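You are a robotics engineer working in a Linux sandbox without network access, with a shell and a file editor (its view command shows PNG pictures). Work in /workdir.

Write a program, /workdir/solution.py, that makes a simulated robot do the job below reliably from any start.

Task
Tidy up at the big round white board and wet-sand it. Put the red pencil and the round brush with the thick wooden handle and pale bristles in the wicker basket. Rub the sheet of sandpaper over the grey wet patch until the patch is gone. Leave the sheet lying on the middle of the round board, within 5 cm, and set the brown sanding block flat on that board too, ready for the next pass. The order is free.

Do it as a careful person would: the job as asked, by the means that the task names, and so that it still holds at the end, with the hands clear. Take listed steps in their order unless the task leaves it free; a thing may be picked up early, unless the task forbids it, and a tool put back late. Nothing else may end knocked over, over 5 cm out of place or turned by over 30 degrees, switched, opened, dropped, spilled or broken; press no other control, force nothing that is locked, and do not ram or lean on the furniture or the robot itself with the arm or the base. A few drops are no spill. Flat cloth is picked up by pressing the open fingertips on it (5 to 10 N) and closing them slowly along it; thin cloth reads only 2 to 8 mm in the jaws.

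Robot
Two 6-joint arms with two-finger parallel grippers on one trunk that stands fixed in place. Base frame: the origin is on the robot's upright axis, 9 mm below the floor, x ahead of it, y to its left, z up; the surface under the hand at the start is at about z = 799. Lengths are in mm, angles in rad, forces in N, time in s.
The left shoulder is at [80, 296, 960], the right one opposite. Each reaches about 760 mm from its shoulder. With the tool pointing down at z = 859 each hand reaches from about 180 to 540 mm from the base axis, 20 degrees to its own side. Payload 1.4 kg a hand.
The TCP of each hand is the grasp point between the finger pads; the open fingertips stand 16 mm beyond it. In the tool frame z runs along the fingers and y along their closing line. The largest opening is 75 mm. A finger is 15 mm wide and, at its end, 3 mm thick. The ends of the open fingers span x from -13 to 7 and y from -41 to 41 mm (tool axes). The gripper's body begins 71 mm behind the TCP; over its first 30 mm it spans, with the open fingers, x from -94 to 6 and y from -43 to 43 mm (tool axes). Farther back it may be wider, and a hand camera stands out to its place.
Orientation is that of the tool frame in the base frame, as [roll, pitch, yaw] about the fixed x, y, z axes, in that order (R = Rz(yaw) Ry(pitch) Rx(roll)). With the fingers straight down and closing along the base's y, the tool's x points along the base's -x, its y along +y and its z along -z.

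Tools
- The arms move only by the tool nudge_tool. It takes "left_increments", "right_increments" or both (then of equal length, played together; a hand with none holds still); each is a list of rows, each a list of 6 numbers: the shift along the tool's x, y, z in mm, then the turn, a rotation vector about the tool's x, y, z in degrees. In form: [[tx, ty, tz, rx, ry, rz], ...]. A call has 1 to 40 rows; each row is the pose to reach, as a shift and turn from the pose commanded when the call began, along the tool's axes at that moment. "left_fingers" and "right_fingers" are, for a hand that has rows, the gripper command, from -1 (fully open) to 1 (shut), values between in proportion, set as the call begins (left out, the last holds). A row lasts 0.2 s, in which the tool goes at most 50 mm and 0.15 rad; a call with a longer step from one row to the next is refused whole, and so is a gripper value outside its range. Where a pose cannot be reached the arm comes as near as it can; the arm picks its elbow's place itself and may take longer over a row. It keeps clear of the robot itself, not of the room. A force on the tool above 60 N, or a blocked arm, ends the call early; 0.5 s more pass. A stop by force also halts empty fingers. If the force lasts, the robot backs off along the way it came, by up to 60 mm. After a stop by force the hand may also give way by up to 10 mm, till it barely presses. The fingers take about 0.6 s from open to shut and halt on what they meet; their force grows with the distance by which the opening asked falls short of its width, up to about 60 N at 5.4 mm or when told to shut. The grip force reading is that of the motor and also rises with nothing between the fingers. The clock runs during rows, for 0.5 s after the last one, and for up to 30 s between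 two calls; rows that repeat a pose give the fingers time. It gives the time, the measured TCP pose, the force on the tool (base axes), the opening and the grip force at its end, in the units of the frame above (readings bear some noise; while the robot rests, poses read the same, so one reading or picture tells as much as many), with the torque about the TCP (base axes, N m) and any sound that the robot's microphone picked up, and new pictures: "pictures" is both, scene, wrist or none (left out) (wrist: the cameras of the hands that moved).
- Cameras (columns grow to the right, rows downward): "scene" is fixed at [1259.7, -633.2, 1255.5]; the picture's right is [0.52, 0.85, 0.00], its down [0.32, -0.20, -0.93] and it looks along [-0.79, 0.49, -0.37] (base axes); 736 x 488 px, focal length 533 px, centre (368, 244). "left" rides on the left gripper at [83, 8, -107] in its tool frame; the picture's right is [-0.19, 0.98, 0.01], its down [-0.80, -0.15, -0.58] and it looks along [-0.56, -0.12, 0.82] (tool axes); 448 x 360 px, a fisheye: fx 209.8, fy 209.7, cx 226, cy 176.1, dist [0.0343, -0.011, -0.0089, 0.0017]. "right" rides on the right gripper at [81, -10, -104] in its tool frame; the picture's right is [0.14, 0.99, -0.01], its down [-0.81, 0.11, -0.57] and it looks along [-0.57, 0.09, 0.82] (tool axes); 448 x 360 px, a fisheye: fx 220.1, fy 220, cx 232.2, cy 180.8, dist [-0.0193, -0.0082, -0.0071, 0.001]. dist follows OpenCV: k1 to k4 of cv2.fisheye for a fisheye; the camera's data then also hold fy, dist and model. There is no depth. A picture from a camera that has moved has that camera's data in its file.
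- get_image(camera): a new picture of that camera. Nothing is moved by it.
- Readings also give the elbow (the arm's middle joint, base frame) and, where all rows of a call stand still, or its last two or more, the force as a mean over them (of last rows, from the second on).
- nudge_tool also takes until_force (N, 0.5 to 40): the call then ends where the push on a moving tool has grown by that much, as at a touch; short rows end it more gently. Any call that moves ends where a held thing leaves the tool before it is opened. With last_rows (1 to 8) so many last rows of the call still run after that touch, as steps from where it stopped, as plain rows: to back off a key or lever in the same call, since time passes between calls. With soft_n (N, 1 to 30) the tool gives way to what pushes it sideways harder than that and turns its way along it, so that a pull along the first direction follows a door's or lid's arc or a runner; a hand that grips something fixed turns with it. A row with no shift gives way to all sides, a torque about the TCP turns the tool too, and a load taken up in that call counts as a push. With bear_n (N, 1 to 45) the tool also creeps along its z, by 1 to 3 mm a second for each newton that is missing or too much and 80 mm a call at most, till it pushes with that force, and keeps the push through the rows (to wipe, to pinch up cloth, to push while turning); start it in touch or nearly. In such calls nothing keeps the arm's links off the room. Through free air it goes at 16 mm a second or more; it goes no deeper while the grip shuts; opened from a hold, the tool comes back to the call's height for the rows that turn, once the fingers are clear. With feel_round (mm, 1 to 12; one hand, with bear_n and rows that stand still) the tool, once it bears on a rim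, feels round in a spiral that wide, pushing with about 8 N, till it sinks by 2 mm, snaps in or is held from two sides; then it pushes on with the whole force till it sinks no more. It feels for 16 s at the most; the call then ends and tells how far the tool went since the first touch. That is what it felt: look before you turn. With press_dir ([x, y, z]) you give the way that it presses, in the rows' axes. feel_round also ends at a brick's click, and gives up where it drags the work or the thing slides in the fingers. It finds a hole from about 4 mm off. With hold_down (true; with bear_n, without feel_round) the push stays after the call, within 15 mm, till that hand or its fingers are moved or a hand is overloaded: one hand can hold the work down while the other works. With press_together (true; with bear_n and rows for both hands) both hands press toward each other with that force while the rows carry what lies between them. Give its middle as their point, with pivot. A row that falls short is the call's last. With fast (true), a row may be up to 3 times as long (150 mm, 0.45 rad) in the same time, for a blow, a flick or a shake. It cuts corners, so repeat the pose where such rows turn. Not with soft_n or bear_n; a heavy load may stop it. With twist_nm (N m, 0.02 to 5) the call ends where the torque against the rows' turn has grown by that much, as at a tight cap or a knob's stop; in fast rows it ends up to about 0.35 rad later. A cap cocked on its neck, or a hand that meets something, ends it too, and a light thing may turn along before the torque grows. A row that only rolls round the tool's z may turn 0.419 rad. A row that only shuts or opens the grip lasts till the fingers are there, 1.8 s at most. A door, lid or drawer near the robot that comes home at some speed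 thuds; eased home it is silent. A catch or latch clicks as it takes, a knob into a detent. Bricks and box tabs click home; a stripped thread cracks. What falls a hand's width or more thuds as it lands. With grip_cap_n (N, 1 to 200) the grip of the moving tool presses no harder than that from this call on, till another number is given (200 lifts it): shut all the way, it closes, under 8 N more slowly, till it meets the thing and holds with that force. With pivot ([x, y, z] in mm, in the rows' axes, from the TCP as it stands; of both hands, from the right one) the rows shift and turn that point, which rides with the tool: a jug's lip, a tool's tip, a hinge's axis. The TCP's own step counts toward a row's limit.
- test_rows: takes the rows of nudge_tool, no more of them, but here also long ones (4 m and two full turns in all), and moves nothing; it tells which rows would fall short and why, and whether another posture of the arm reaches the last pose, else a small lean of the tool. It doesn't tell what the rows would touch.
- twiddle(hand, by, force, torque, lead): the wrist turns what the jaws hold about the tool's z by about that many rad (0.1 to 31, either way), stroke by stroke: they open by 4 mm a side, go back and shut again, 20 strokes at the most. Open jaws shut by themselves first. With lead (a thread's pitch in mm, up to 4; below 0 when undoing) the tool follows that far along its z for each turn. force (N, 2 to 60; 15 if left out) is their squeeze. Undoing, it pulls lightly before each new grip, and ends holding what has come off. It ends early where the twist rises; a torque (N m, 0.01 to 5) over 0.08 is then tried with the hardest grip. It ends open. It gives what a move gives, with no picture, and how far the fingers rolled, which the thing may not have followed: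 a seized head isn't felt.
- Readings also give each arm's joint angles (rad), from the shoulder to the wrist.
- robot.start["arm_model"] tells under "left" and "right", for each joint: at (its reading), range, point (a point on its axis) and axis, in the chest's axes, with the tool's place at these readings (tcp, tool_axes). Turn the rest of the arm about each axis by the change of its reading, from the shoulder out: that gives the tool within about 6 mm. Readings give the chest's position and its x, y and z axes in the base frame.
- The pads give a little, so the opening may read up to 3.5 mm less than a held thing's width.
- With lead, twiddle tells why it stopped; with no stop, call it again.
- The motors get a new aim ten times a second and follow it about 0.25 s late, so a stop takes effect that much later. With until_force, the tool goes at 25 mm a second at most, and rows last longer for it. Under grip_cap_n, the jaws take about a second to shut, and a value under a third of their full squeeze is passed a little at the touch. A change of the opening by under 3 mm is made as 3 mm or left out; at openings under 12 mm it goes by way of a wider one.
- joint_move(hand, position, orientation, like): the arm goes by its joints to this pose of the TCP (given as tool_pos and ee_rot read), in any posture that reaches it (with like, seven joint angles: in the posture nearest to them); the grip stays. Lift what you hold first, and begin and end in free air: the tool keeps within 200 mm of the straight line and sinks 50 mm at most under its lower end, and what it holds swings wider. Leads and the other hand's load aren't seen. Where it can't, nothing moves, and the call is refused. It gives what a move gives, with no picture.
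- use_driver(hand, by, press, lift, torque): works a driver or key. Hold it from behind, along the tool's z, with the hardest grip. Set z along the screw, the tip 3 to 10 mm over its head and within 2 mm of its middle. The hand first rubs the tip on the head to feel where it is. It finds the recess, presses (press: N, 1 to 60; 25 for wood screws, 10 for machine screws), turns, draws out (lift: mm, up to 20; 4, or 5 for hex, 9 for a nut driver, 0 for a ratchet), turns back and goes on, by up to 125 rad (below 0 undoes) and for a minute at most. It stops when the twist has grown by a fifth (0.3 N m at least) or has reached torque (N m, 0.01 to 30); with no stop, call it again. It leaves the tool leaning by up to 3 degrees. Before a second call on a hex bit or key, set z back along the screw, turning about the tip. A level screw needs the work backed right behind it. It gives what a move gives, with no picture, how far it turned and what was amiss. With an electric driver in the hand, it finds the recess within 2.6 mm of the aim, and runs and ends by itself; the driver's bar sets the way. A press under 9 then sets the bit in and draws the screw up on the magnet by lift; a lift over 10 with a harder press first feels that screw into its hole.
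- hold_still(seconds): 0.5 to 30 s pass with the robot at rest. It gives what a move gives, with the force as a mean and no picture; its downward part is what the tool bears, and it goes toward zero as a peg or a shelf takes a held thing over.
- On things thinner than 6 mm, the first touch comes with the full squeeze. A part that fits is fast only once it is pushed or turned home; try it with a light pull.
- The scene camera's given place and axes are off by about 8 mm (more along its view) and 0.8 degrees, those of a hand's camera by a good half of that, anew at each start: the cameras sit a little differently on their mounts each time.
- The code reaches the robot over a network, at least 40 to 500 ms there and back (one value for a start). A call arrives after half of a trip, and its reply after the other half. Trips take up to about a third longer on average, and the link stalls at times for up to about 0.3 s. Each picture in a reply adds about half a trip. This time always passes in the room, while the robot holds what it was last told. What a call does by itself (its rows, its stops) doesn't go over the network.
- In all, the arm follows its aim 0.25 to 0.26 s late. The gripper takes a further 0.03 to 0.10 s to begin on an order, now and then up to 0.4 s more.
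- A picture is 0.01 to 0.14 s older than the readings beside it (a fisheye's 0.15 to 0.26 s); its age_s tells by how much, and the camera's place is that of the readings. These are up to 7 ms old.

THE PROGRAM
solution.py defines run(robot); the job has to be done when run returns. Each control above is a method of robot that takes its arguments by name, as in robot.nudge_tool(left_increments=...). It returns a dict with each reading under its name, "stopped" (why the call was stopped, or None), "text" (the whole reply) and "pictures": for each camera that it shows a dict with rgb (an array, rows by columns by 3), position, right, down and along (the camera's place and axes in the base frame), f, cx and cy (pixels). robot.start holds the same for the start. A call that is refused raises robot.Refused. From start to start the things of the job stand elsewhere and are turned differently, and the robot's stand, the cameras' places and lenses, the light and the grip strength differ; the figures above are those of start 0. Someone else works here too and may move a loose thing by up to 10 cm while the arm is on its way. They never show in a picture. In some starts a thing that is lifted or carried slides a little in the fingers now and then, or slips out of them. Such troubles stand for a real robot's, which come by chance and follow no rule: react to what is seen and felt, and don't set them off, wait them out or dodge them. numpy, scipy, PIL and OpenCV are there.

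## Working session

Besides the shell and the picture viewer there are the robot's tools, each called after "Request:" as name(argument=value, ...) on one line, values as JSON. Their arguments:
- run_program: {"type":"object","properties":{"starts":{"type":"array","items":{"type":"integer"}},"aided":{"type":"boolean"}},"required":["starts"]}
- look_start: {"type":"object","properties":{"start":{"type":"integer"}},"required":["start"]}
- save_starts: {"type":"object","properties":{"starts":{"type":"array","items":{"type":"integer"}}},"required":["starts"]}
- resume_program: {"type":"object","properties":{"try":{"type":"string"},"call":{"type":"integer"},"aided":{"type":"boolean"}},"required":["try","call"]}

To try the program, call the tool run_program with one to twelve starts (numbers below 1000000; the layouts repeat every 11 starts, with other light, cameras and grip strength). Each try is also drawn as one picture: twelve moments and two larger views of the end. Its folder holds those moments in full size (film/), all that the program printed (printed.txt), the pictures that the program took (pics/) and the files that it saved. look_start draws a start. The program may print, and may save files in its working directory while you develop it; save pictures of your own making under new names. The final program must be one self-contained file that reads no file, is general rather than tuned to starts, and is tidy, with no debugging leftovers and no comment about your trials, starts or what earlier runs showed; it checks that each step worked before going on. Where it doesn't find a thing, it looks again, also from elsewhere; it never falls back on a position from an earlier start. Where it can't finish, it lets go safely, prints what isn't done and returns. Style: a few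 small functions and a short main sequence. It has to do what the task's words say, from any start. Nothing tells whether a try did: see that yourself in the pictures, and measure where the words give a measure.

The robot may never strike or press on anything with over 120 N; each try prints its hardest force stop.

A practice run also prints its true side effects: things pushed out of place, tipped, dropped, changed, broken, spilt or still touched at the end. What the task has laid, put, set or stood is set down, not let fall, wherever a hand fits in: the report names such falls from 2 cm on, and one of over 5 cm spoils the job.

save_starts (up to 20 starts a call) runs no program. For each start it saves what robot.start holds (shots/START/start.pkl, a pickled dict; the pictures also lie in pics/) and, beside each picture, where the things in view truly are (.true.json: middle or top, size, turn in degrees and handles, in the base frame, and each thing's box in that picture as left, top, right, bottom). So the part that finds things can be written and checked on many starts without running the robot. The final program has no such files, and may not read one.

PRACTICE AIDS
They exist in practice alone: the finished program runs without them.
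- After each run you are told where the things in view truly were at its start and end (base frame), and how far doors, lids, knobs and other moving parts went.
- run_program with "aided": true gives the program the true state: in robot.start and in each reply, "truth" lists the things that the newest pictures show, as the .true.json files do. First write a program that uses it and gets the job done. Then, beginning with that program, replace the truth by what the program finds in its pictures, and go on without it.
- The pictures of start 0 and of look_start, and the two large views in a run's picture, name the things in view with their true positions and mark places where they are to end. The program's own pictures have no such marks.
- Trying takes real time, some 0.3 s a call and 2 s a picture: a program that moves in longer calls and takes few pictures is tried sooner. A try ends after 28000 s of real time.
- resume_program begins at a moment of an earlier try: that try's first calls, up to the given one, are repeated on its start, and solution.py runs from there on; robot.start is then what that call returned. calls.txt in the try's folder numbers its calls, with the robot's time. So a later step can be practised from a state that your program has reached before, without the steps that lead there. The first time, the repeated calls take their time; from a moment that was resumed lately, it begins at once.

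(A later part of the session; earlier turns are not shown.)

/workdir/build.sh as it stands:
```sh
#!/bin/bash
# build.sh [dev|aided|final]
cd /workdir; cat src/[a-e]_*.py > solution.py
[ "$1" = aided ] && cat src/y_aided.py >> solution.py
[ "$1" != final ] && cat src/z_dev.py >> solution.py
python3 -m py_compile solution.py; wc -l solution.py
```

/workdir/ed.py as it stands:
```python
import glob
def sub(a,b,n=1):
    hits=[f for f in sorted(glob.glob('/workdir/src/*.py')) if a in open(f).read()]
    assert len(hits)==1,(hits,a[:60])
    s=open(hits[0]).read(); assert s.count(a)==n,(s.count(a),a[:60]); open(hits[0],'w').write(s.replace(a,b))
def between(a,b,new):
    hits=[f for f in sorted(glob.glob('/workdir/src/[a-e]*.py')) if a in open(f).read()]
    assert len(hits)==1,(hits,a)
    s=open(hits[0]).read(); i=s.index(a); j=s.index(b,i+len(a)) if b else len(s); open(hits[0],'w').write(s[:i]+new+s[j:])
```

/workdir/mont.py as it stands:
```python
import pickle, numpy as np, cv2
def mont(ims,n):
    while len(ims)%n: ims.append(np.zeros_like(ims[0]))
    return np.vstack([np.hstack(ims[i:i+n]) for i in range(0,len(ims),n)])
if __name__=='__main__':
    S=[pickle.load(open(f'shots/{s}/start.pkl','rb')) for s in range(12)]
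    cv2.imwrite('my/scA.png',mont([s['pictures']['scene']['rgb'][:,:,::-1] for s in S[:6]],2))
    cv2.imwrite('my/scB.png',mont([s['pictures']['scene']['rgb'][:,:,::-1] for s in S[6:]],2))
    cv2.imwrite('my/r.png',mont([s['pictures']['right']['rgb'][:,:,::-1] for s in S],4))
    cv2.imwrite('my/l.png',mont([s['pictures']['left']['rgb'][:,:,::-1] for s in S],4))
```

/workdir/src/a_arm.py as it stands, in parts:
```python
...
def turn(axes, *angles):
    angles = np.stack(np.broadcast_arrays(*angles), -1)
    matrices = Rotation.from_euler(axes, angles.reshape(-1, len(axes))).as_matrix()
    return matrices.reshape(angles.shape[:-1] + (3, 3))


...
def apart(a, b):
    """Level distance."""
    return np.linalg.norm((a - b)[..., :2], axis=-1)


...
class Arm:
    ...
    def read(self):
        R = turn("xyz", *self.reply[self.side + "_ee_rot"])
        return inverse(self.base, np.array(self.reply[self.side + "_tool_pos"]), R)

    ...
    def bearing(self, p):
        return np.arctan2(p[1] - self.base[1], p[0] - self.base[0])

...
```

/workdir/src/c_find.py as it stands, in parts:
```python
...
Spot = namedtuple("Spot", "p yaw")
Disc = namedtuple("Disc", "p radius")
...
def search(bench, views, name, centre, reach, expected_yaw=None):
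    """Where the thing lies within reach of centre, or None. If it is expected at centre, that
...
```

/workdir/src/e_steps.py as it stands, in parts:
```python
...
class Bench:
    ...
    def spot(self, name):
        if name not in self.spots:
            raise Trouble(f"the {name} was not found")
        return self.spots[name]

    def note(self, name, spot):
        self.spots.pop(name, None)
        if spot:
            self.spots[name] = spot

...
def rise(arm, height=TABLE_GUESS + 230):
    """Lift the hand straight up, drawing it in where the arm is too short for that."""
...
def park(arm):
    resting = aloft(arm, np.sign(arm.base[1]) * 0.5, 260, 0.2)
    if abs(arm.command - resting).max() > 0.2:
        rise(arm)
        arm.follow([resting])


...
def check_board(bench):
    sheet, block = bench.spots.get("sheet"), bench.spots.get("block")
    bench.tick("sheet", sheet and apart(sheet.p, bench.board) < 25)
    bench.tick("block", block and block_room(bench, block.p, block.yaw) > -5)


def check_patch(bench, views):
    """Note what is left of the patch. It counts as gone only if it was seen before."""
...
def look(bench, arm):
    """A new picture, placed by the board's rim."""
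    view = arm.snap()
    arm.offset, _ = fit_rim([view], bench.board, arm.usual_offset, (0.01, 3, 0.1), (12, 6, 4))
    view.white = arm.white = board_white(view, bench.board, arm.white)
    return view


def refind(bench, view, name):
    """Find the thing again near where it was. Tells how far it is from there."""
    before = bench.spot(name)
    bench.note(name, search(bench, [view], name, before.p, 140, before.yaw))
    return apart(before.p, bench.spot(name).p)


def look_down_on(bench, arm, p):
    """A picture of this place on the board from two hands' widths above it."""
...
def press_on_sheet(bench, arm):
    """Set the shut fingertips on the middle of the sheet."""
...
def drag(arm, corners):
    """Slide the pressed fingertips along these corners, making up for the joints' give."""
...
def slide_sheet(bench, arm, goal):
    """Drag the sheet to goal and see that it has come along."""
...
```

```bash
cd /workdir && cat dev.py t6.py fin.py; ls runs/011_start22 runs/011_start22/film
```

```text
import glob,pickle,sys,time
exec(''.join(open(f).read() for f in sorted(glob.glob('/workdir/src/[a-e]_*.py'))))
from mont import mont
np.set_printoptions(precision=1,suppress=True,linewidth=200)
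class Rb: pass
N={'pencil':'pencil','brush':'round wax brush','block':'sanding block','basket':'wicker basket','bottle':'spray bottle','sheet':'220-grit sandpaper'}
def rundir(k): return glob.glob('/workdir/runs/%03d_start%s'%(int(str(k).split('_')[0]),(str(k)+'_*').split('_')[1]))[0]
def loadrun(k,placed=True):
    L=pickle.load(open(rundir(k)+'/log.pkl','rb')); rb=Rb(); rb.start=L['start']; V=[]
    for i,l in enumerate(L['views']):
        a=Arm(rb,l['side']); a.reply=l['reply']; pic=l['reply']['pictures'][l['side']]
        p,R=forward(a.base,a.read()); a.lens_shift=l['pose'][2]-(pic['position']-p)@R
        v=View(a,pic)
        if placed: v.p,v.R=l['pose'][:2]; v.eye=v.p+v.R@v.lens
        v.l=l; v.n=i; v.tag=l['tag']; v.side=l['side']; v.arm=a; V.append(v)
    return V
def rimpic(v,board=None):
    im=v.rgb[:,:,::-1].astype('uint8').copy(); board=v.l['board'] if board is None else board
    for u in v.pixels(board+BOARD_RADIUS*heading(np.linspace(0,6.28,80))): cv2.circle(im,tuple(int(round(x)) for x in u),1,(0,255,0),-1)
    im[cv2.Canny((v.clear*255).astype('uint8'),50,100)>0]=(255,100,0)
    cv2.putText(im,f"{v.n} {v.tag[-26:-5]}",(3,14),0,.5,(0,255,0),1); return im
_lr=loadrun
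def loadrun(k):
    V=_lr(k); W={'left':np.full(3,220.),'right':np.full(3,220.)}
    for v in V: v.white=W[v.side]=board_white(v,v.l['board'],W[v.side])
    return V
def benchof(v):
    b=Bench.__new__(Bench); b.board=v.l['board']; b.spots={}; return b
def outl(name,s):
    c=np.concatenate([np.array(c,float) for _,c in LOOKS[name].outline]); c=np.r_[c,c[::-1]*[1,-1]]
    return s.p+np.c_[c,np.full(len(c),LOOKS[name].level-LOOKS[name].middle)]@turn('Z',-s.yaw)
def drawn(v,spots):
    im=v.rgb[:,:,::-1].astype('uint8').copy()
    for n,s in spots.items():
        if n in LOOKS:
            o=outl(n,Spot(*s)); o=np.concatenate([np.linspace(a,b,int(np.linalg.norm(a-b)/8)+2) for a,b in zip(o,np.roll(o,-1,0))])
            for u in v.pixels(o).round().astype(int): cv2.circle(im,(int(u[0]),int(u[1])),0,(0,255,0),-1)
    cv2.putText(im,f"{v.n} {v.tag[-26:-5]}",(3,14),0,.5,(0,255,0),1); return im
RUNS=['8_0','8_1','8_2','8_5','9_10','9_11','9_12','9_16','9_3','9_6']
exec(open('dev.py').read())
ims=[]
for a in sys.argv[1:]:
    k,ns=a.split(':'); V=loadrun(k)
    for i in map(int,ns.split(',')): ims.append(drawn(V[i],V[min(i+1,len(V)-1)].l['spots']))
cv2.imwrite('my/a.png',mont(ims,3))
exec(open('dev.py').read())
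# final state of each try: board and basket from the last survey, patch zone from the last close view
ims=[]
for d in sorted(sum([glob.glob('runs/%03d_start*'%int(a)) for a in sys.argv[1:]],[])):
    k=d[5:8]+'_'+d.split('start')[1]; V=loadrun(k); b=benchof(V[-1]); row=[]
    def tv(vs,c,half,n=210):
        c=np.nan_to_num(top_view(b,vs,level_grid(c,half,half/(n/2))),nan=-9); g=c[...,2]; r=g+c[...,0]
        return cv2.resize((np.exp(np.dstack([(r+g)/2-c[...,1],g,r]))*230).clip(0,255).astype('uint8').transpose(1,0,2)[::-1,::-1],(n,n))
    P=[v.l['spots']['patch'][0]-v.l['board'] for v in V if 'patch' in v.l['spots']][0]
    row=[tv(V[-5:],b.board,250),tv(V[-5:],b.board+P,60),tv(V[-2:],np.r_[V[-1].l['spots']['basket'][0][:2],b.table()+25],160)]
    im=np.hstack(row); cv2.putText(im,k,(213,14),0,.5,(0,120,0),1); ims.append(im)
cv2.imwrite('my/a.png',mont(ims,2))
runs/011_start22:
calls.txt
film
film.png
log.pkl
out.txt
pics
printed.txt
solution.py

runs/011_start22/film:
00_0s.png
01_22s.png
02_52s.png
03_78s.png
04_94s.png
05_119s.png
06_148s.png
07_184s.png
08_223s.png
09_284s.png
10_336s.png
11_401s.png
```

```bash
cd /workdir && python3 t6.py 11_22:25,26,27 11_24:17,18,21 11_31:26,27,30 && cat runs/011_start22/printed.txt | head -40
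```

```text
Looking again: the brush was not found
Looking again: the fingers slid on the sheet
Done: put the pencil in the basket
Done: put the round brush in the basket
Done: sand the wet patch away
Done: leave the sheet on the middle of the board
Done: set the sanding block on the board
```

View /workdir/my/a.png

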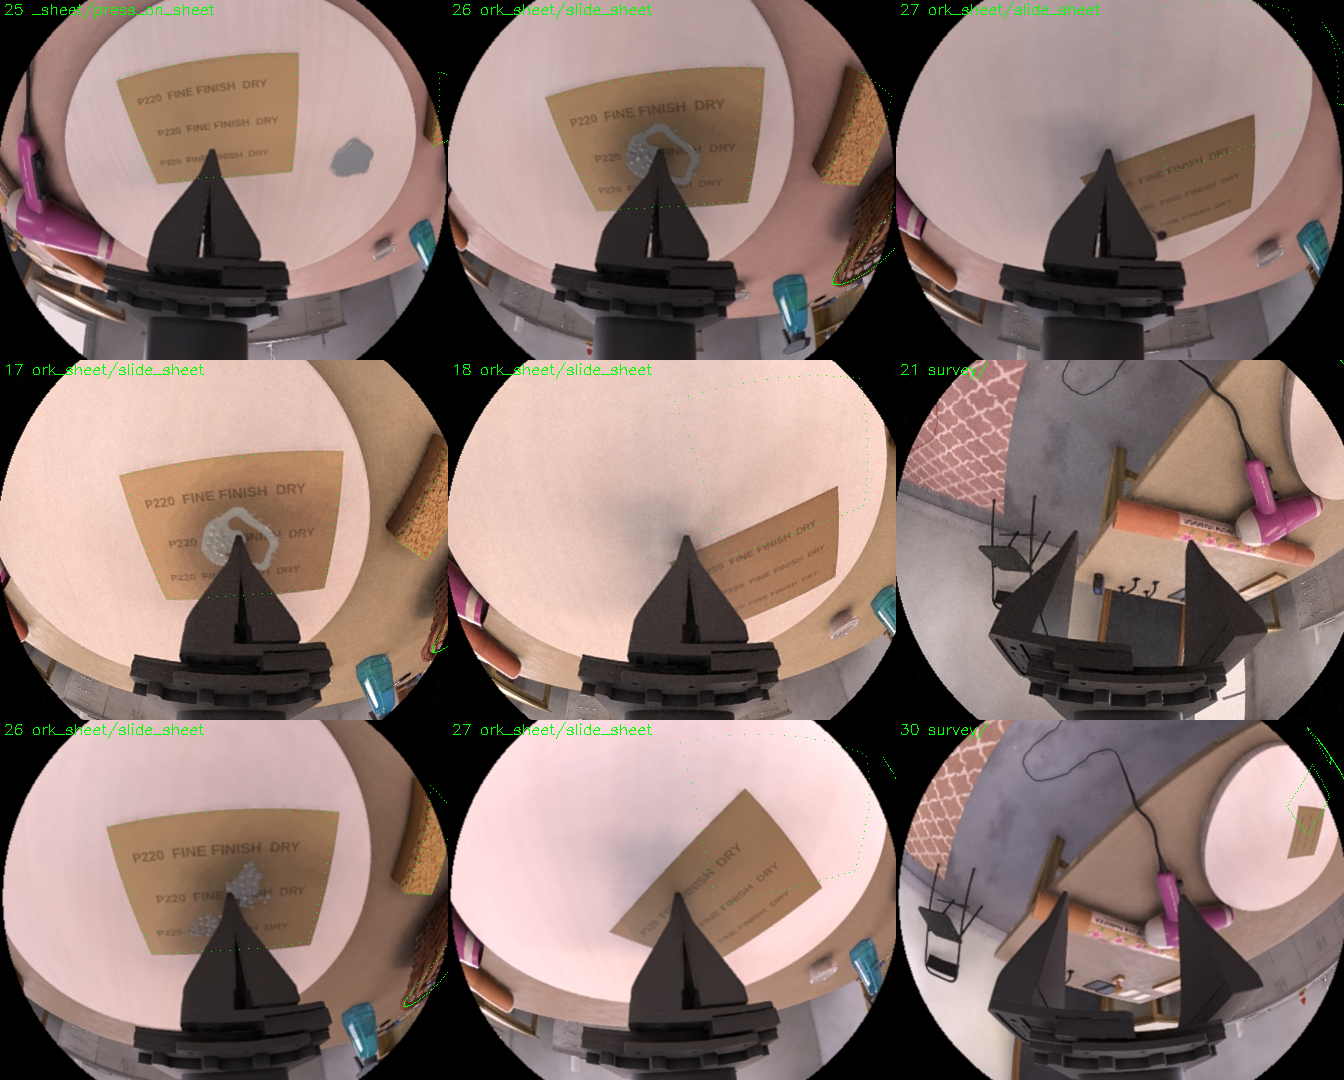

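```bash
cd /workdir && for d in runs/01[01]_start* runs/009_start*; do echo "== $d"; grep -A2 "slide_sheet/look/snap" $d/out.txt | grep -E "search sheet|snap" | sed -e 's/r do_chores.work_sheet.slide_sheet.look.snap//' -e 's/# search sheet//' | paste - - | cut -c1-190; done
```

```text
== runs/010_start1
   t140 [ 409.5 -635.   835.6] e [ -0.9 -17.6  16.8] F [-5.8, 2.6, 3.6] w 0.0 	 v17 reach 140 fit 0.60 [ 401.9 -631.9  810.6] 97 from centre [-7.8  9.7]
   t187 [ 467.8 -725.7  832.8] e [10.6 -1.1 35.3] F [-1.6, 2.7, 7.1] w 0.0 	 v18 reach 140 fit 0.47 [ 468.7 -709.4  810.6] 96 from centre [-1.2 10.9]
   t207 [ 469.1 -729.4  831.3] e [12.3 -5.2 33.9] F [-4.1, 4.9, 5.9] w 0.0 	 v22 reach 140 fit 0.44 NONE
== runs/010_start10
   t217 [ 391.1 -256.6  830.2] e [-0.7 -6.8 10.3] F [-0.8, -1.0, 5.4] w 0.0 	 v27 reach 140 fit 0.60 [ 395.2 -258.4  808.7] 110 from centre [ 1.2 -1.2]
   t259 [ 453.8 -358.1  831.3] e [-2.   8.  13.7] F [-5.0, 2.1, 3.9] w 0.0 	 v28 reach 140 fit 0.57 [ 449.6 -359.   808.7] 52 from centre [-5.  -2.2]
== runs/010_start7
   t450 [ 394.4 -204.7  839.1] e [ 1.2 -6.4 11. ] F [-2.5, -2.1, 3.8] w 0.0 	 v81 reach 140 fit 0.58 [ 394.5 -208.9  819.5] 118 from centre [ 0.  -2.2]
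   t498 [ 470.1 -297.7  841.7] e [-2.4  8.  15.4] F [-0.7, 1.1, 5.6] w 0.0 	 v82 reach 140 fit 0.50 [ 495.7 -306.7  819.5] 103 from centre [ 25.3 -11.9]
   t606 [ 436.4 -195.6  836.8] e [  9.8 -10.7  13.5] F [1.3, -3.3, 5.0] w 0.0 	 v97 reach 140 fit 0.57 [ 437.6 -200.5  818.5] 113 from centre [-2.8 -3.1]
   t648 [ 474.2 -296.8  840.1] e [ 0.7  9.6 15.7] F [-6.2, 2.0, 4.0] w 0.0 	 v98 reach 140 fit 0.64 [ 470.4 -293.8  818.5] 89 from centre [-3.4 -0.9]
== runs/011_start22
   t214 [ 445.4 -197.3  843.5] e [ 2.1 -4.8 14.1] F [-3.8, -2.2, 4.2] w 0.0 	 v26 reach 140 fit 0.57 [ 446.8 -198.8  822.2] 120 from centre [ 1.9 -0.3]
   t260 [ 520.5 -282.5  844.3] e [-5.1 13.8 17.8] F [8.0, 2.8, 6.9] w 0.0 	 v27 reach 140 fit 0.49 [ 553.3 -203.3  822.2] 121 from centre [32.2 76.9]
   t316 [ 519.3 -308.4  841.4] e [ 9.7 15.3 16.6] F [-4.1, 2.7, 4.4] w 0.0 	 v37 reach 140 fit 0.63 [ 515.9 -303.5  818.9] 104 from centre [-4.7  2.8]
== runs/011_start24
   t181 [ 474.8 -211.4  842.2] e [ 1.6 -7.2 15.5] F [-4.3, -3.5, 5.6] w 0.0 	 v17 reach 140 fit 0.62 [ 475.9 -212.6  820.3] 114 from centre [0.9 0. ]
   t223 [ 539.6 -292.4  842.7] e [-11.5  20.4  20.4] F [-6.7, 3.4, 5.4] w 0.0 	 v18 reach 140 fit 0.52 [ 572.4 -199.6  820.3] 122 from centre [33.1 88.4]
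   t284 [ 564.  -306.2  841.6] e [10.8  8.5 17.6] F [-5.5, 1.1, 2.2] w 0.0 	 v28 reach 140 fit 0.64 [ 560.2 -306.7  819.1] 108 from centre [-3.8 -1.2]
== runs/011_start25
   t160 [ 372.9 -266.4  836.6] e [-0.9 -7.7  9.3] F [-3.2, -1.6, 4.6] w 0.0 	 v17 reach 140 fit 0.56 [ 372.7 -268.9  815. ] 120 from centre [-0.9 -0.9]
   t203 [ 443.4 -361.   838.4] e [-2.5  8.8 13.3] F [-4.1, 1.9, 5.7] w 0.0 	 v18 reach 140 fit 0.58 [ 438.4 -363.3  815. ] 100 from centre [-6.9 -4.7]
== runs/011_start26
   t145 [ 395.2 -247.4  838.1] e [ 0.3 -5.7 11.4] F [-3.3, -2.5, 4.0] w 0.0 	 v17 reach 140 fit 0.58 [ 394.8 -249.9  815.3] 115 from centre [-0.9  0.3]
   t188 [ 463.5 -346.3  838.7] e [-1.   7.7 13.5] F [-5.5, 2.0, 3.6] w 0.0 	 v18 reach 140 fit 0.58 [ 471.1 -348.7  815.3] 75 from centre [ 5.3 -5.3]
== runs/011_start27
   t155 [ 416.7 -279.5  840.6] e [-0.8 -5.7 10.4] F [-0.7, -1.0, 4.7] w 0.0 	 v17 reach 140 fit 0.48 [ 415.3 -281.3  819.7] 110 from centre [-1.6 -0.6]
   t198 [ 483.7 -378.7  842.8] e [-1.6  8.7 16.5] F [4.0, 0.5, 7.8] w 0.0 	 v18 reach 140 fit 0.50 [ 477.2 -378.7  819.7] 67 from centre [-8.1 -2.8]
== runs/011_start28
   t167 [ 433.3 -217.   834.4] e [ 0.4 -7.4 13.3] F [-3.9, -2.5, 4.6] w 0.0 	 v17 reach 140 fit 0.51 [ 436.4 -216.   813.1] 114 from centre [2.5 1.6]
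   t213 [ 505.8 -309.9  835.2] e [-1.5  8.5 16.2] F [-4.6, 2.6, 4.5] w 0.0 	 v18 reach 140 fit 0.49 [ 502.4 -309.5  813.1] 98 from centre [-4.7 -2.2]
== runs/011_start29
   t158 [ 395.3 -207.6  837.7] e [ 0.9 -5.2 10.6] F [-0.8, -1.2, 5.2] w 0.0 	 v17 reach 140 fit 0.50 [ 398.  -207.3  816.9] 116 from centre [2.2 0.6]
   t200 [ 470.1 -297.   839.5] e [-2.1  8.4 15.1] F [-1.4, 0.4, 6.2] w 0.0 	 v18 reach 140 fit 0.56 [ 468.7 -302.4  816.9] 99 from centre [-2.5 -8.1]
   t223 [ 409.4 -192.4  836.7] e [ 11.9 -11.1  12.8] F [4.8, -1.0, 6.7] w 0.0 	 v22 reach 140 fit 0.38 NONE
   t245 [ 471.  -297.5  838.9] e [-1.1  8.  14.7] F [-2.4, 0.3, 6.6] w 0.0 	 v23 reach 140 fit 0.54 [ 472.  -295.4  816.9] 87 from centre [ 0.  -1.9]
== runs/011_start30
   t212 [ 379.8 -445.6  832. ] e [  1.4 -10.1   9.1] F [0.7, -2.3, 5.3] w 0.0 	 v26 reach 140 fit 0.55 [ 375.1 -447.6  811.7] 109 from centre [-2.5 -0.3]
   t253 [ 444.2 -539.2  836.2] e [-1.   9.4 19.3] F [4.0, -0.3, 7.1] w 0.0 	 v27 reach 140 fit 0.54 [ 450.4 -547.1  811.7] 108 from centre [ 2.8 -9.1]
== runs/011_start31
   t207 [ 487.8 -153.7  838.9] e [ 0.7 -6.5 17.5] F [3.0, 0.2, 7.0] w 0.0 	 v26 reach 140 fit 0.54 [ 489.1 -157.8  816.7] 115 from centre [ 0.3 -1.9]
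   t264 [ 557.8 -232.4  839.3] e [-2.9 11.8 19.9] F [-7.9, 0.1, 4.7] w 0.0 	 v27 reach 140 fit 0.48 [ 570.3 -186.7  816.7] 152 from centre [11.9 42.8]
   t319 [ 569.6 -234.8  836.1] e [ 8.8 10.8 19.8] F [-0.6, 1.5, 4.5] w 0.0 	 v37 reach 140 fit 0.49 [ 567.7 -231.6  815.4] 145 from centre [-2.2  1.9]
== runs/009_start10
== runs/009_start11
== runs/009_start12
== runs/009_start16
== runs/009_start3
== runs/009_start6
```

```bash
cd /workdir && cat > /tmp/e.py <<'EOF'
import sys; sys.path.insert(0,'/workdir')
from ed import *
between('def slide_sheet(bench, arm, goal):','# ---------------------------------------------------------------- the job','''def slide_sheet(bench, arm, legs):
    """Drag the sheet along these legs, each a list of corners, then lift the hand. If after a
    leg the fingers are not seen on the sheet's middle, they are set on it anew."""
    centred = False
    for corners in legs:
        if not centred:
            rise(arm, bench.board[2] + 70)
            press_on_sheet(bench, arm)
        drag(arm, corners)
        view = look(bench, arm)
        sheet = search(bench, [view], "sheet", view.p, 140)
        centred = sheet and apart(sheet.p, view.p) < 20
        bench.note("sheet", sheet or Spot(corners[-1], bench.spot("sheet").yaw))
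    rise(arm, bench.board[2] + 70)


def strokes(patch, yaw):
    """Close back-and-forth strokes over the patch, across yaw and then along it, in short legs."""
    radius, corners = max(patch.radius + 8, 22), []
    for i, across in enumerate(np.arange(4 - radius, radius, 8)):
        half = np.sqrt(radius ** 2 - across ** 2) * (-1) ** i
        corners += [[-half, across, 0], [half, across, 0]]
    corners = patch.p + np.concatenate(corners @ turn("Z", [-yaw - np.pi / 2, -yaw]))
    return np.split(corners, range(8, len(corners), 8))


def work_sheet(bench, name):
    """Rub the sheet over what is left of the patch, if that is the chore, and leave it on the
    board's middle; again and again till the chore is seen to be done."""
    arm = bench.right
    park(bench.left)
    for _ in range(3):
        legs = [[bench.board]]
        if name == "patch":
            patch = bench.spot("patch")
            legs = [[patch.p], *strokes(patch, arm.bearing(patch.p)), *legs]
        slide_sheet(bench, arm, legs)
        view = look_down_on(bench, arm, bench.board + (bench.wet_zone.p / 2 if bench.wet_zone else 0))
        refind(bench, view, "sheet")
        check_board(bench)
        check_patch(bench, [view])
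        if name in bench.done:
            return


''')
EOF
python3 /tmp/e.py && bash build.sh dev && python3 -c "
exec(open('dev.py').read())
for l in strokes(Disc(np.array([400.,0,800]),30),0.2): print(l[:,:2].round().tolist())"
```

```text
1079 solution.py
[[437.0, -10.0], [430.0, 23.0], [420.0, 32.0], [431.0, -22.0], [424.0, -29.0], [411.0, 36.0], [403.0, 38.0], [417.0, -34.0]]
[[409.0, -37.0], [394.0, 38.0], [387.0, 36.0], [402.0, -38.0], [393.0, -37.0], [379.0, 32.0], [372.0, 26.0], [385.0, -35.0]]
[[375.0, -29.0], [366.0, 17.0], [390.0, -37.0], [423.0, -30.0], [432.0, -20.0], [378.0, -31.0], [371.0, -24.0], [436.0, -11.0]]
[[438.0, -3.0], [366.0, -17.0], [363.0, -9.0], [438.0, 6.0], [436.0, 13.0], [362.0, -2.0], [363.0, 7.0], [432.0, 21.0]]
[[426.0, 28.0], [365.0, 15.0], [371.0, 25.0], [417.0, 34.0]]
```

Request:
run_program(starts=[22,24,31])

```text
start 22: the program ran to its end; ended at 596 s after 323 calls; force stops 0; side effects: none; picture: runs/013_start22/film.png
truly, at the start (base frame, mm): pencil middle [544.0, -111.0, 828.0], turned 9.0 degrees; wicker basket middle [392.0, 159.0, 845.0], turned 98.0 degrees; round wax brush middle [556.0, 47.0, 818.0], turned -92.0 degrees; 220-grit sandpaper middle [426.0, -341.0, 825.0], its own corners [[494.0, -402.0, 824.0], [472.0, -263.0, 824.0], [358.0, -281.0, 824.0], [380.0, -420.0, 824.0]], 100% lying open; round board middle [535.0, -298.0, 811.0], turned 95.0 degrees; sanding block middle [352.0, -46.0, 814.0], turned -160.0 degrees; wood primer tin lid middle [449.0, 380.0, 899.0], turned 53.0 degrees; wood primer tin middle [449.0, 380.0, 848.0], turned 53.0 degrees; wax tin middle [385.0, 408.0, 931.0], turned 87.0 degrees; wax tin lid middle [385.0, 408.0, 964.0], turned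 87.0 degrees; top coat tin lid middle [360.0, 442.0, 899.0], turned 75.0 degrees; top coat tin middle [360.0, 442.0, 848.0], turned 75.0 degrees; spray bottle middle [661.0, 190.0, 875.0], turned 95.0 degrees; teal paint jar lid middle [518.0, 478.0, 855.0], turned 108.0 degrees; spray head middle [670.0, 191.0, 962.0], turned 95.0 degrees; dryer heat switch middle [466.0, -576.0, 819.0], slid to 14.0 (shut 0.0, open 14.0)
truly, at the end (base frame, mm): pencil middle [386.0, 144.0, 824.0], turned 134.0 degrees; wicker basket middle [389.0, 161.0, 845.0], turned 99.0 degrees; round wax brush middle [386.0, 159.0, 837.0], turned 0.0 degrees; 220-grit sandpaper middle [461.0, -273.0, 824.0], its own corners [[505.0, -353.0, 824.0], [531.0, -215.0, 824.0], [418.0, -194.0, 824.0], [392.0, -331.0, 824.0]], 100% lying open; round board middle [445.0, -263.0, 811.0], turned 98.0 degrees; sanding block middle [373.0, -141.0, 839.0], turned -162.0 degrees; wax tin lid middle [385.0, 408.0, 964.0], turned 87.0 degrees; wax tin middle [385.0, 408.0, 931.0], turned 87.0 degrees; top coat tin lid middle [360.0, 442.0, 899.0], turned 75.0 degrees; dark wax jar lid middle [351.0, 544.0, 874.0], turned -104.0 degrees; wood primer tin lid middle [449.0, 380.0, 899.0], turned 53.0 degrees; top coat tin middle [360.0, 442.0, 848.0], turned 75.0 degrees; dark wax jar middle [351.0, 544.0, 839.0], turned -104.0 degrees; wood primer tin middle [449.0, 380.0, 848.0], turned 53.0 degrees; teal paint jar lid middle [518.0, 478.0, 855.0], turned 108.0 degrees; teal paint jar middle [518.0, 478.0, 829.0], turned 108.0 degrees
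truly, parts that move: dryer heat switch slides from 0 (shut) to 14 (open) mm: 14 at the start, 14 to 14 on the way, 14 at the end; spray trigger turns from 0 (shut) to 18 (open) degrees: -0 at the start, -0 to -0 on the way, -0 at the end; dryer speed switch slides from 0 (shut) to 14 (open) mm: 0 at the start, 0 to 0 on the way, 0 at the end
Looking again: the fingers did not get down beside the brush
Looking again: the fingers did not get down beside the block
Looking again: the fingers did not get down beside the block
Done: put the pencil in the basket
Done: put the round brush in the basket
Done: sand the wet patch away
Done: leave the sheet on the middle of the board
Done: set the sanding block on the board

start 24: the program ran to its end; ended at 317 s after 165 calls; force stops 0; side effects: none; picture: runs/013_start24/film.png
truly, at the start (base frame, mm): pencil middle [537.0, -139.0, 824.0], turned -161.0 degrees; wicker basket middle [406.0, 170.0, 841.0], turned 103.0 degrees; round wax brush middle [604.0, 22.0, 814.0], turned 84.0 degrees; 220-grit sandpaper middle [433.0, -354.0, 821.0], its own corners [[500.0, -416.0, 820.0], [481.0, -277.0, 820.0], [367.0, -292.0, 820.0], [386.0, -431.0, 820.0]], 100% lying open; round board middle [543.0, -313.0, 807.0], turned 94.0 degrees; sanding block middle [366.0, -49.0, 810.0], turned 177.0 degrees; wood primer tin lid middle [473.0, 367.0, 895.0], turned 52.0 degrees; wood primer tin middle [473.0, 367.0, 844.0], turned 52.0 degrees; wax tin middle [410.0, 397.0, 927.0], turned 86.0 degrees; wax tin lid middle [410.0, 397.0, 960.0], turned 86.0 degrees; top coat tin lid middle [386.0, 431.0, 895.0], turned 74.0 degrees; top coat tin middle [386.0, 431.0, 844.0], turned 74.0 degrees; teal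 paint jar lid middle [540.0, 461.0, 851.0], turned 130.0 degrees; teal paint jar middle [540.0, 461.0, 825.0], turned 130.0 degrees; spray bottle middle [681.0, 173.0, 871.0], turned 94.0 degrees; dryer heat switch middle [468.0, -589.0, 815.0], slid to 14.0 (shut 0.0, open 14.0)
truly, at the end (base frame, mm): pencil middle [407.0, 156.0, 820.0], turned 136.0 degrees; wicker basket middle [406.0, 170.0, 841.0], turned 104.0 degrees; round wax brush middle [391.0, 181.0, 832.0], turned 11.0 degrees; 220-grit sandpaper middle [542.0, -289.0, 820.0], its own corners [[605.0, -354.0, 820.0], [592.0, -214.0, 820.0], [478.0, -225.0, 820.0], [491.0, -365.0, 820.0]], 100% lying open; round board middle [543.0, -313.0, 807.0], turned 94.0 degrees; sanding block middle [419.0, -388.0, 835.0], turned 119.0 degrees; wax tin lid middle [410.0, 397.0, 960.0], turned 86.0 degrees; wax tin middle [410.0, 397.0, 927.0], turned 86.0 degrees; top coat tin lid middle [386.0, 431.0, 895.0], turned 74.0 degrees; top coat tin middle [386.0, 431.0, 844.0], turned 74.0 degrees; wood primer tin lid middle [473.0, 367.0, 895.0], turned 52.0 degrees; dark wax jar lid middle [471.0, 534.0, 863.0], turned -96.0 degrees; wood primer tin middle [473.0, 367.0, 844.0], turned 52.0 degrees; dark wax jar middle [471.0, 534.0, 831.0], turned -96.0 degrees; teal paint jar lid middle [540.0, 461.0, 851.0], turned 130.0 degrees; teal paint jar middle [540.0, 461.0, 825.0], turned 130.0 degrees
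truly, parts that move: dryer heat switch slides from 0 (shut) to 14 (open) mm: 14 at the start, 14 to 14 on the way, 14 at the end; spray trigger turns from 0 (shut) to 18 (open) degrees: -0 at the start, -0 to -0 on the way, -0 at the end; dryer speed switch slides from 0 (shut) to 14 (open) mm: 0 at the start, 0 to 0 on the way, 0 at the end
Done: put the pencil in the basket
Done: put the round brush in the basket
Done: sand the wet patch away
Done: leave the sheet on the middle of the board
Done: set the sanding block on the board

start 31: the program ran to its end; ended at 406 s after 239 calls; force stops 0; side effects: none; picture: runs/013_start31/film.png
truly, at the start (base frame, mm): pencil middle [553.0, -103.0, 822.0], turned -176.0 degrees; wicker basket middle [414.0, 211.0, 839.0], turned 95.0 degrees; round wax brush middle [612.0, 98.0, 812.0], turned 79.0 degrees; 220-grit sandpaper middle [458.0, -290.0, 819.0], its own corners [[526.0, -350.0, 819.0], [503.0, -212.0, 819.0], [389.0, -231.0, 819.0], [413.0, -369.0, 819.0]], 100% lying open; round board middle [566.0, -245.0, 806.0], turned 96.0 degrees; sanding block middle [359.0, 1.0, 808.0], turned -160.0 degrees; wood primer tin lid middle [471.0, 431.0, 894.0], turned 54.0 degrees; wood primer tin middle [471.0, 431.0, 843.0], turned 54.0 degrees; wax tin middle [407.0, 459.0, 926.0], turned 88.0 degrees; spray bottle middle [685.0, 245.0, 870.0], turned 96.0 degrees; spray head middle [695.0, 246.0, 956.0], turned 96.0 degrees; top coat tin middle [381.0, 492.0, 843.0], turned 76.0 degrees; teal paint jar lid middle [531.0, 526.0, 850.0], turned 139.0 degrees; teal paint jar middle [531.0, 526.0, 824.0], turned 139.0 degrees; spray trigger middle [720.0, 248.0, 937.0], turned to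 -0.0 degrees (shut 0.0, open 18.0); dryer heat switch middle [501.0, -525.0, 813.0], slid to 14.0 (shut 0.0, open 14.0)
truly, at the end (base frame, mm): pencil middle [406.0, 199.0, 822.0], turned -147.0 degrees; wicker basket middle [412.0, 208.0, 839.0], turned 94.0 degrees; round wax brush middle [413.0, 207.0, 836.0], turned -45.0 degrees; 220-grit sandpaper middle [556.0, -226.0, 819.0], its own corners [[626.0, -284.0, 819.0], [599.0, -146.0, 819.0], [486.0, -168.0, 819.0], [513.0, -306.0, 819.0]], 100% lying open; round board middle [562.0, -246.0, 806.0], turned 96.0 degrees; sanding block middle [437.0, -318.0, 833.0], turned 120.0 degrees; wax tin lid middle [407.0, 459.0, 958.0], turned 88.0 degrees; wax tin middle [407.0, 459.0, 926.0], turned 88.0 degrees; top coat tin lid middle [381.0, 492.0, 894.0], turned 76.0 degrees; wood primer tin lid middle [471.0, 431.0, 894.0], turned 54.0 degrees; top coat tin middle [381.0, 492.0, 843.0], turned 76.0 degrees; wood primer tin middle [471.0, 431.0, 843.0], turned 54.0 degrees; dark wax jar lid middle [432.0, 592.0, 861.0], turned -76.0 degrees; dark wax jar middle [432.0, 592.0, 829.0], turned -76.0 degrees; teal paint jar lid middle [531.0, 526.0, 850.0], turned 139.0 degrees; teal paint jar middle [531.0, 526.0, 824.0], turned 139.0 degrees
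truly, parts that move: spray trigger turns from 0 (shut) to 18 (open) degrees: -0 at the start, -0 to -0 on the way, -0 at the end; dryer heat switch slides from 0 (shut) to 14 (open) mm: 14 at the start, 14 to 14 on the way, 14 at the end; dryer speed switch slides from 0 (shut) to 14 (open) mm: 0 at the start, 0 to 0 on the way, 0 at the end
Looking again: not seen to be done: put the pencil in the basket
Done: put the pencil in the basket
Done: put the round brush in the basket
Done: sand the wet patch away
Done: leave the sheet on the middle of the board
Done: set the sanding block on the board
```

```bash
cd /workdir && for s in 22 31 24; do echo "=== $s"; grep -E "slide_sheet/drag|search sheet|find_patch|TROUBLE" runs/013_start$s/out.txt | sed -e 's/do_chores.work_sheet.slide_sheet.//' | cut -c1-130 | head -60; done; grep "fit_rim" runs/013_start22/out.txt | sed -n 12,40p | cut -c1-140
```

```text
=== 22
# search sheet v2 reach 700 fit 0.74 [ 421.4 -341.3  821.3] 99 from centre [-107.5  -44.4]
# find_patch Disc(p=array([ 445.9, -192.7,  821.3]), radius=30.68067169189453)
# search sheet v15 reach 700 fit 0.75 [ 421.3 -341.4  821.7] 99 from centre [-107.2  -44.7]
# find_patch Disc(p=array([ 446.2, -191.6,  821.7]), radius=30.2503719329834)
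# search sheet v24 reach 140 fit 0.75 [ 421.9 -342.   821.7] 99 from centre [ 0.6 -0.6]
# search sheet v25 reach 140 fit 0.71 [ 423.4 -342.6  821.7] 99 from centre [ 1.6 -0.6]
  r drag t234 [ 444.  -200.1  843.2] e [ 0.5 -7.7 13.8] F [-4.3, -2.7, 5.5] w 0.0 
# search sheet v26 reach 140 fit 0.57 [ 444.3 -201.3  821.7] 120 from centre [ 0.6 -0.3]
  r drag t244 [ 468.5 -210.9  845.5] e [ 5.3 14.2 14.9] F [4.5, 3.8, 6.9] w 0.0 
# search sheet v27 reach 140 fit 0.55 [ 473.3 -209.   821.7] 118 from centre [1.9 0.6]
  r drag t254 [ 434.  -209.5  846.6] e [ 2.4 18.3 12.2] F [0.0, 4.0, 4.4] w 0.0 
  r drag t255 [ 435.9 -220.3  846.5] e [ 4.4  8.1 12.2] F [-0.2, 0.3, 4.7] w 0.0 
# search sheet v28 reach 140 fit 0.54 [ 445.5 -223.   821.7] 110 from centre [ 8.1 -1.6]
  r drag t264 [ 434.6 -220.6  848.8] e [10.   4.5 12.3] F [3.2, 0.5, 5.8] w 0.0 
# search sheet v29 reach 140 fit 0.55 [ 448.2 -218.   821.7] 116 from centre [17.5  0.3]
  r drag t274 [ 434.9 -193.9  844.4] e [34.9  4.8 13.3] F [10.7, 2.2, 4.8] w 0.0 
  r drag t275 [ 427.  -196.2  844.1] e [21.4  0.9 12.3] F [0.9, -1.2, 5.1] w 0.0 
# search sheet v30 reach 140 fit 0.50 [ 445.7 -200.5  821.7] 107 from centre [18.1 -4.1]
  r drag t284 [ 444.4 -164.3  844.7] e [16.9 -6.4 13.6] F [-1.6, -2.6, 5.6] w 0.0 
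# search sheet v31 reach 140 fit 0.40 NONE
# search sheet v32 reach 140 fit 0.68 [ 459.2 -175.3  821.7] 103 from centre [ 29.1 -18.4]
# search sheet v33 reach 140 fit 0.77 [ 461.  -180.   821.7] 101 from centre [ 1.9 -4.7]
# search sheet v34 reach 140 fit 0.64 [ 465.1 -174.4  821.7] 102 from centre [4.1 5.6]
  r drag t307 [ 525.9 -288.5  844.1] e [ 0.4  8.4 17.6] F [8.9, 0.8, 7.1] w 0.0 
# search sheet v35 reach 140 fit 0.64 [ 524.2 -285.9  821.7] 90 from centre [-2.2  2.8]
# search sheet v36 reach 140 fit 0.67 [ 529.8 -281.5  821.7] 90 from centre [5.6 4.4]
# find_patch None
# search sheet v41 reach 700 fit 0.75 [ 523.8 -280.8  819.8] 90 from centre [ 64.1 -15. ]
# find_patch None
# search sheet v46 reach 140 fit 0.78 [ 523.8 -282.1  819.8] 90 from centre [ 0.  -1.2]
# search sheet v47 reach 140 fit 0.73 [ 523.8 -283.   819.8] 90 from centre [ 0.  -0.9]
  r drag t384 [ 465.  -268.9  840.1] e [ 8.  -2.8 14.3] F [1.1, 0.6, 6.1] w 0.0 
# search sheet v48 reach 140 fit 0.48 [ 500.5 -279.2  819.8] 88 from centre [33.8 -9.4]
# search sheet v49 reach 140 fit 0.64 [ 507.4 -281.4  819.8] 87 from centre [ 6.9 -2.2]
# find_patch None
# search sheet v50 reach 140 fit 0.78 [ 503.9 -280.8  819.8] 88 from centre [-3.4  0.6]
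# search sheet v51 reach 140 fit 0.73 [ 503.  -282.4  819.8] 87 from centre [-0.9 -1.6]
  r drag t407 [ 466.4 -268.8  841.4] e [ 8.9 -2.6 13.9] F [3.9, -0.3, 5.4] w 0.0 
# search sheet v52 reach 140 fit 0.55 [ 483.4 -277.4  819.8] 86 from centre [17.2 -6.9]
# search sheet v53 reach 140 fit 0.66 [ 493.1 -279.3  819.8] 84 from centre [ 9.7 -1.9]
# find_patch None
# search sheet v54 reach 140 fit 0.79 [ 489.7 -278.7  819.8] 84 from centre [-3.4  0.6]
# search sheet v55 reach 140 fit 0.73 [ 487.2 -278.4  819.8] 85 from centre [-2.5  0.3]
  r drag t430 [ 466.7 -268.8  842.4] e [ 8.9 -2.7 13.8] F [0.7, -1.8, 5.7] w 0.0 
# search sheet v56 reach 140 fit 0.60 [ 474.9 -274.8  819.8] 85 from centre [10.  -4.7]
# search sheet v57 reach 140 fit 0.67 [ 482.1 -275.1  819.8] 83 from centre [ 7.2 -0.3]
# find_patch None
# search sheet v62 reach 700 fit 0.77 [ 468.3 -273.3  821.1] 83 from centre [ 29.1 -11.2]
# find_patch None
# search sheet v67 reach 140 fit 0.79 [ 469.  -274.3  821.1] 83 from centre [ 0.6 -0.9]
# search sheet v68 reach 140 fit 0.72 [ 470.8 -274.9  821.1] 83 from centre [ 1.9 -0.6]
  r drag t507 [ 450.7 -266.2  841.6] e [14.3 -3.8 13.7] F [5.4, 0.4, 6.2] w 0.0 
# search sheet v69 reach 140 fit 0.59 [ 458.4 -270.7  821.1] 80 from centre [ 6.6 -3.4]
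# search sheet v70 reach 140 fit 0.67 [ 459.6 -271.   821.1] 81 from centre [ 1.2 -0.3]
# find_patch None
# search sheet v73 reach 140 fit 0.77 [ 457.7 -272.5  821.1] 78 from centre [-1.9 -1.6]
# search sheet v77 reach 700 fit 0.78 [ 455.7 -271.8  822.1] 79 from centre [20.  -9.7]
# find_patch None
=== 31
# search sheet v2 reach 700 fit 0.74 [ 463.  -289.2  815.8] 100 from centre [-106.9  -45.3]
# find_patch Disc(p=array([ 486.1, -140.8,  815.8]), radius=29.790813446044922)
# search sheet v15 reach 700 fit 0.75 [ 462.9 -288.5  817.3] 100 from centre [-106.9  -45.3]
# find_patch Disc(p=array([ 486. , -139.3,  817.3]), radius=30.75527572631836)
# search sheet v24 reach 140 fit 0.76 [ 462.6 -289.5  817.3] 100 from centre [-0.3 -0.9]
# search sheet v25 reach 140 fit 0.72 [ 463.2 -289.5  817.3] 101 from centre [0.6 0. ]
  r drag t208 [ 485.4 -147.8  838.5] e [ 0.9 -7.9 17.7] F [-6.9, -4.3, 3.9] w 0.0 
# search sheet v26 reach 140 fit 0.53 [ 486.8 -152.6  817.3] 117 from centre [ 0.3 -1.9]
  r drag t218 [ 508.  -162.3  839.6] e [ 0.1  8.5 17.6] F [7.9, 3.4, 6.5] w 0.0 
# search sheet v27 reach 140 fit 0.49 [ 508.5 -155.1  817.3] 115 from centre [1.2 4.7]
  r drag t227 [ 478.9 -160.1  840.1] e [ 2.9 17.6 15.4] F [0.1, 2.0, 4.5] w 0.0 
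  r drag t228 [ 480.9 -166.9  840. ] e [ 4.9 10.6 15.5] F [-7.2, 0.3, 5.2] w 0.0 
# search sheet v28 reach 140 fit 0.53 [ 480.5 -163.9  817.3] 102 from centre [0.3 2.5]
  r drag t237 [ 478.5 -171.   840.8] e [11.   3.7 15.2] F [6.3, 1.9, 5.9] w 0.0 
# search sheet v29 reach 140 fit 0.47 [ 499.2 -163.7  817.3] 97 from centre [20.   7.8]
# search sheet v30 reach 140 fit 0.78 [ 501.4 -164.7  817.3] 96 from centre [ 2.2 -0.9]
# search sheet v31 reach 140 fit 0.64 [ 497.7 -165.3  817.3] 97 from centre [-3.8 -0.6]
  r drag t260 [ 493.2 -141.2  839.8] e [26.3 -0.2 16.9] F [10.2, 1.6, 5.8] w 0.0 
  r drag t261 [ 468.2 -147.   840. ] e [21.5  1.6 14.8] F [1.1, 0.0, 5.8] w 0.0 
# search sheet v32 reach 140 fit 0.37 NONE
# search sheet v33 reach 140 fit 0.56 [ 517.9 -143.   817.3] 88 from centre [69.7  5. ]
# search sheet v34 reach 140 fit 0.77 [ 517.9 -142.   817.3] 90 from centre [0.  0.9]
# search sheet v35 reach 140 fit 0.59 [ 512.9 -143.   817.3] 91 from centre [-5.  -0.9]
  r drag t288 [ 479.7 -110.8  840.5] e [18.2 -1.9 16.8] F [4.2, 0.2, 4.9] w 0.0 
# search sheet v36 reach 140 fit 0.35 NONE
# search sheet v37 reach 140 fit 0.60 [ 513.7 -112.6  817.3] 80 from centre [50.9 -4.4]
# search sheet v38 reach 140 fit 0.73 [ 512.5 -112.6  817.3] 82 from centre [-1.2  0. ]
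# search sheet v39 reach 140 fit 0.57 [ 510.6 -112.6  817.3] 82 from centre [-1.9  0. ]
  r drag t308 [ 559.2 -227.8  840.4] e [-2.2 16.1 20.1] F [5.1, 3.3, 5.8] w 0.0 
# search sheet v40 reach 140 fit 0.58 [ 556.9 -223.9  817.3] 102 from centre [-1.9  3.1]
# search sheet v41 reach 140 fit 0.69 [ 563.1 -218.6  817.3] 101 from centre [6.2 5.3]
# find_patch None
# search sheet v42 reach 140 fit 0.78 [ 561.2 -220.8  817.3] 101 from centre [-1.9 -2.2]
# search sheet v43 reach 140 fit 0.71 [ 560.3 -221.7  817.3] 100 from centre [-0.9 -0.9]
  r drag t328 [ 562.1 -227.8  838.4] e [ 0.9 16.1 20.2] F [-5.6, 1.5, 5.5] w 0.0 
# search sheet v44 reach 140 fit 0.58 [ 558.2 -227.2  817.3] 101 from centre [-3.4  0. ]
# search sheet v45 reach 140 fit 0.68 [ 565.4 -223.5  817.3] 101 from centre [7.2 3.8]
# find_patch None
# search sheet v48 reach 140 fit 0.73 [ 565.7 -222.5  817.3] 101 from centre [0.3 0.9]
# search sheet v52 reach 700 fit 0.74 [ 562.3 -225.1  814.7] 101 from centre [-3.8 20.6]
# find_patch None
=== 24
# search sheet v2 reach 700 fit 0.73 [ 446.1 -354.1  820.4] 97 from centre [-109.4  -40.9]
# find_patch Disc(p=array([ 473. , -203.4,  820.4]), radius=27.868879318237305)
# search sheet v15 reach 140 fit 0.73 [ 445.1 -354.4  820.4] 97 from centre [-0.9 -0.3]
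# search sheet v16 reach 140 fit 0.70 [ 446.4 -354.4  820.4] 97 from centre [1.2 0. ]
  r drag t182 [ 474.1 -210.7  843.4] e [ 1.3 -7.4 16.1] F [0.8, -2.8, 4.0] w 0.0 
# search sheet v17 reach 140 fit 0.62 [ 474.8 -212.6  820.4] 116 from centre [ 0.3 -0.6]
  r drag t192 [ 493.1 -226.3  843.3] e [ 4.4  9.1 15.1] F [-0.1, 0.5, 3.9] w 0.0 
# search sheet v18 reach 140 fit 0.63 [ 493.4 -222.9  820.4] 116 from centre [0.6 0.9]
  r drag t203 [ 462.4 -225.4  843.4] e [ 6.7  8.9 12.7] F [1.8, 4.0, 4.6] w 0.0 
# search sheet v19 reach 140 fit 0.63 [ 462.5 -224.8  820.4] 119 from centre [0.9 0. ]
  r drag t212 [ 502.  -215.3  845. ] e [-5.8 -4.1 18. ] F [-9.2, -2.7, 4.0] w 0.0 
# search sheet v20 reach 140 fit 0.63 [ 505.6 -218.5  820.4] 113 from centre [ 2.2 -0.6]
  r drag t222 [ 496.4 -184.7  843. ] e [-4.1 -4.6 17. ] F [-12.9, -4.2, 4.1] w 0.0 
# search sheet v21 reach 140 fit 0.58 [ 500.1 -188.6  820.4] 99 from centre [ 3.8 -3.4]
  r drag t228 [ 477.1 -176.9  843.3] e [-3.9 -8.6 16. ] F [-10.5, -4.8, 3.6] w 0.0 
# search sheet v22 reach 140 fit 0.51 [ 486.5 -183.2  820.4] 95 from centre [ 9.1 -6.2]
  r drag t233 [ 542.2 -292.5  844.6] e [-9.1 20.  19.9] F [3.7, 4.0, 6.9] w 0.0 
# search sheet v23 reach 140 fit 0.62 [ 551.8 -290.7  820.4] 93 from centre [ 9.4 -1.2]
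# search sheet v24 reach 140 fit 0.67 [ 554.3 -289.8  820.4] 97 from centre [2.5 0.9]
# find_patch None
# search sheet v27 reach 140 fit 0.75 [ 556.5 -288.2  820.4] 95 from centre [2.2 1.6]
# search sheet v31 reach 700 fit 0.76 [ 555.9 -288.8  818.7] 95 from centre [ 0.3 23.4]
# find_patch None
# fit_rim v21 [-0.2 -0.5  0.3  0.3 -0.7  0.5] [ 528.4 -296.7  821.7] shift [-0.8 -2.8  1.2]
# fit_rim v22 [ 0.1 -0.5  0.5  0.2 -1.   0.3] [ 528.4 -296.7  821.7] shift [ 0.1  0.9 -0.1]
# fit_rim v23 [ 0.3 -0.6  0.5  0.1 -1.   0.1] [ 528.4 -296.7  821.7] shift [0.9 2.  0.1]
# fit_rim v24 [ 0.   0.6 -1.5  2.4  0.5  0.8] [ 528.4 -296.7  821.7] shift [ 0.4 -0.6 -0.9]
# fit_rim v25 [-0.   0.6 -1.4  2.6  0.5  0.8] [ 528.5 -296.7  821.7] shift [-1.3 -0.7 -1.1]
# fit_rim v26 [ 0.1  0.3 -1.5  2.9  1.1  1.3] [ 528.5 -296.7  821.7] shift [-1.2 -2.   1.1]
# fit_rim v27 [ 0.2  0.3 -1.8  2.6  1.   0.9] [ 528.4 -296.7  821.7] shift [ 1.8 -0.7  2.4]
# fit_rim v28 [ 0.2 -0.1 -1.9  2.5  1.5  0.9] [ 528.4 -296.7  821.7] shift [ 3.4 -1.8  4.5]
# fit_rim v29 [ 0.1  0.7 -1.7  2.7  0.3  0.9] [ 528.4 -296.7  821.7] shift [-0.5  0.3 -0.6]
# fit_rim v30 [ 0.1  0.6 -1.7  2.7  0.5  0.9] [ 528.4 -296.7  821.7] shift [0. 0. 0.]
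# fit_rim v31 [ 0.1  0.6 -1.7  2.7  0.5  0.9] [ 528.4 -296.7  821.7] shift [-0. -0. -0.]
# fit_rim v32 [ 0.1  0.6 -1.7  2.7  0.5  0.9] [ 528.4 -296.7  821.7] shift [0. 0. 0.]
# fit_rim v33 [ 0.   0.6 -1.7  2.8  0.8  0.9] [ 528.4 -296.7  821.7] shift [-0.  -1.6 -0.3]
# fit_rim v34 [ 0.1  0.6 -1.7  2.7  0.5  0.9] [ 528.4 -296.7  821.7] shift [-0. -0. -0.]
# fit_rim v35 [ 0.1  0.5 -1.8  2.6  0.5  0.9] [ 528.4 -296.7  821.7] shift [ 0.5 -0.2  0.5]
# fit_rim v36 [ 0.1  0.5 -1.8  2.6  0.5  0.9] [ 528.4 -296.7  821.7] shift [ 0.5 -0.1  0.7]
# fit_rim v37 [ 0.1  0.6 -1.7  2.7  0.5  0.9] [ 528.4 -296.7  821.7] shift [-0. -0. -0.]
# fit_rim v38 [ 0.1  0.6 -1.7  2.7  0.5  0.9] [ 528.4 -296.7  821.7] shift [-0. -0. -0.]
# fit_rim v41 [ 0.1  0.2 -0.8  2.   0.6  1.1] [ 459.8 -265.8  819.8] shift [-4.4  3.9  2.7]
# fit_rim v39 [-0.6 -1.5  1.3  0.2 -1.4 -1.5] [ 459.8 -265.8  819.8] shift [-4.8  4.9  2.4]
# fit_rim v46 [ 0.2  0.6 -0.8  1.6  0.6  1.2] [ 459.8 -265.8  819.8] shift [ 1.4  0.5 -3.4]
# fit_rim v47 [ 0.2  0.6 -0.8  1.6  0.5  1.2] [ 459.8 -265.8  819.8] shift [ 1.   0.7 -3.7]
# fit_rim v48 [ 0.1  0.4 -0.9  1.4  1.   1.1] [ 459.8 -265.8  819.8] shift [ 2.4 -1.1 -1.6]
# fit_rim v49 [-0.3  0.8 -0.8  0.9  0.9  1.1] [ 459.8 -265.8  819.8] shift [ 5.6 -1.7 -2.7]
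# fit_rim v50 [ 0.2  0.5 -1.   1.1  0.7  1.1] [ 459.8 -265.8  819.8] shift [ 4.6  0.2 -2.1]
# fit_rim v51 [ 0.2  0.4 -1.   1.3  0.8  1.1] [ 459.8 -265.8  819.8] shift [ 3.4 -0.1 -2.2]
# fit_rim v52 [ 0.1  0.3 -1.   1.4  1.3  1.1] [ 459.8 -265.8  819.8] shift [ 3.4 -1.8 -0.7]
# fit_rim v53 [-0.4  0.9 -0.8  0.4  1.1  1.1] [ 459.8 -265.8  819.8] shift [ 7.8 -2.4 -3. ]
# fit_rim v54 [ 0.1  0.4 -1.2  0.7  0.9  1.1] [ 459.8 -265.8  819.8] shift [ 6.6 -0.6 -1.2]
```

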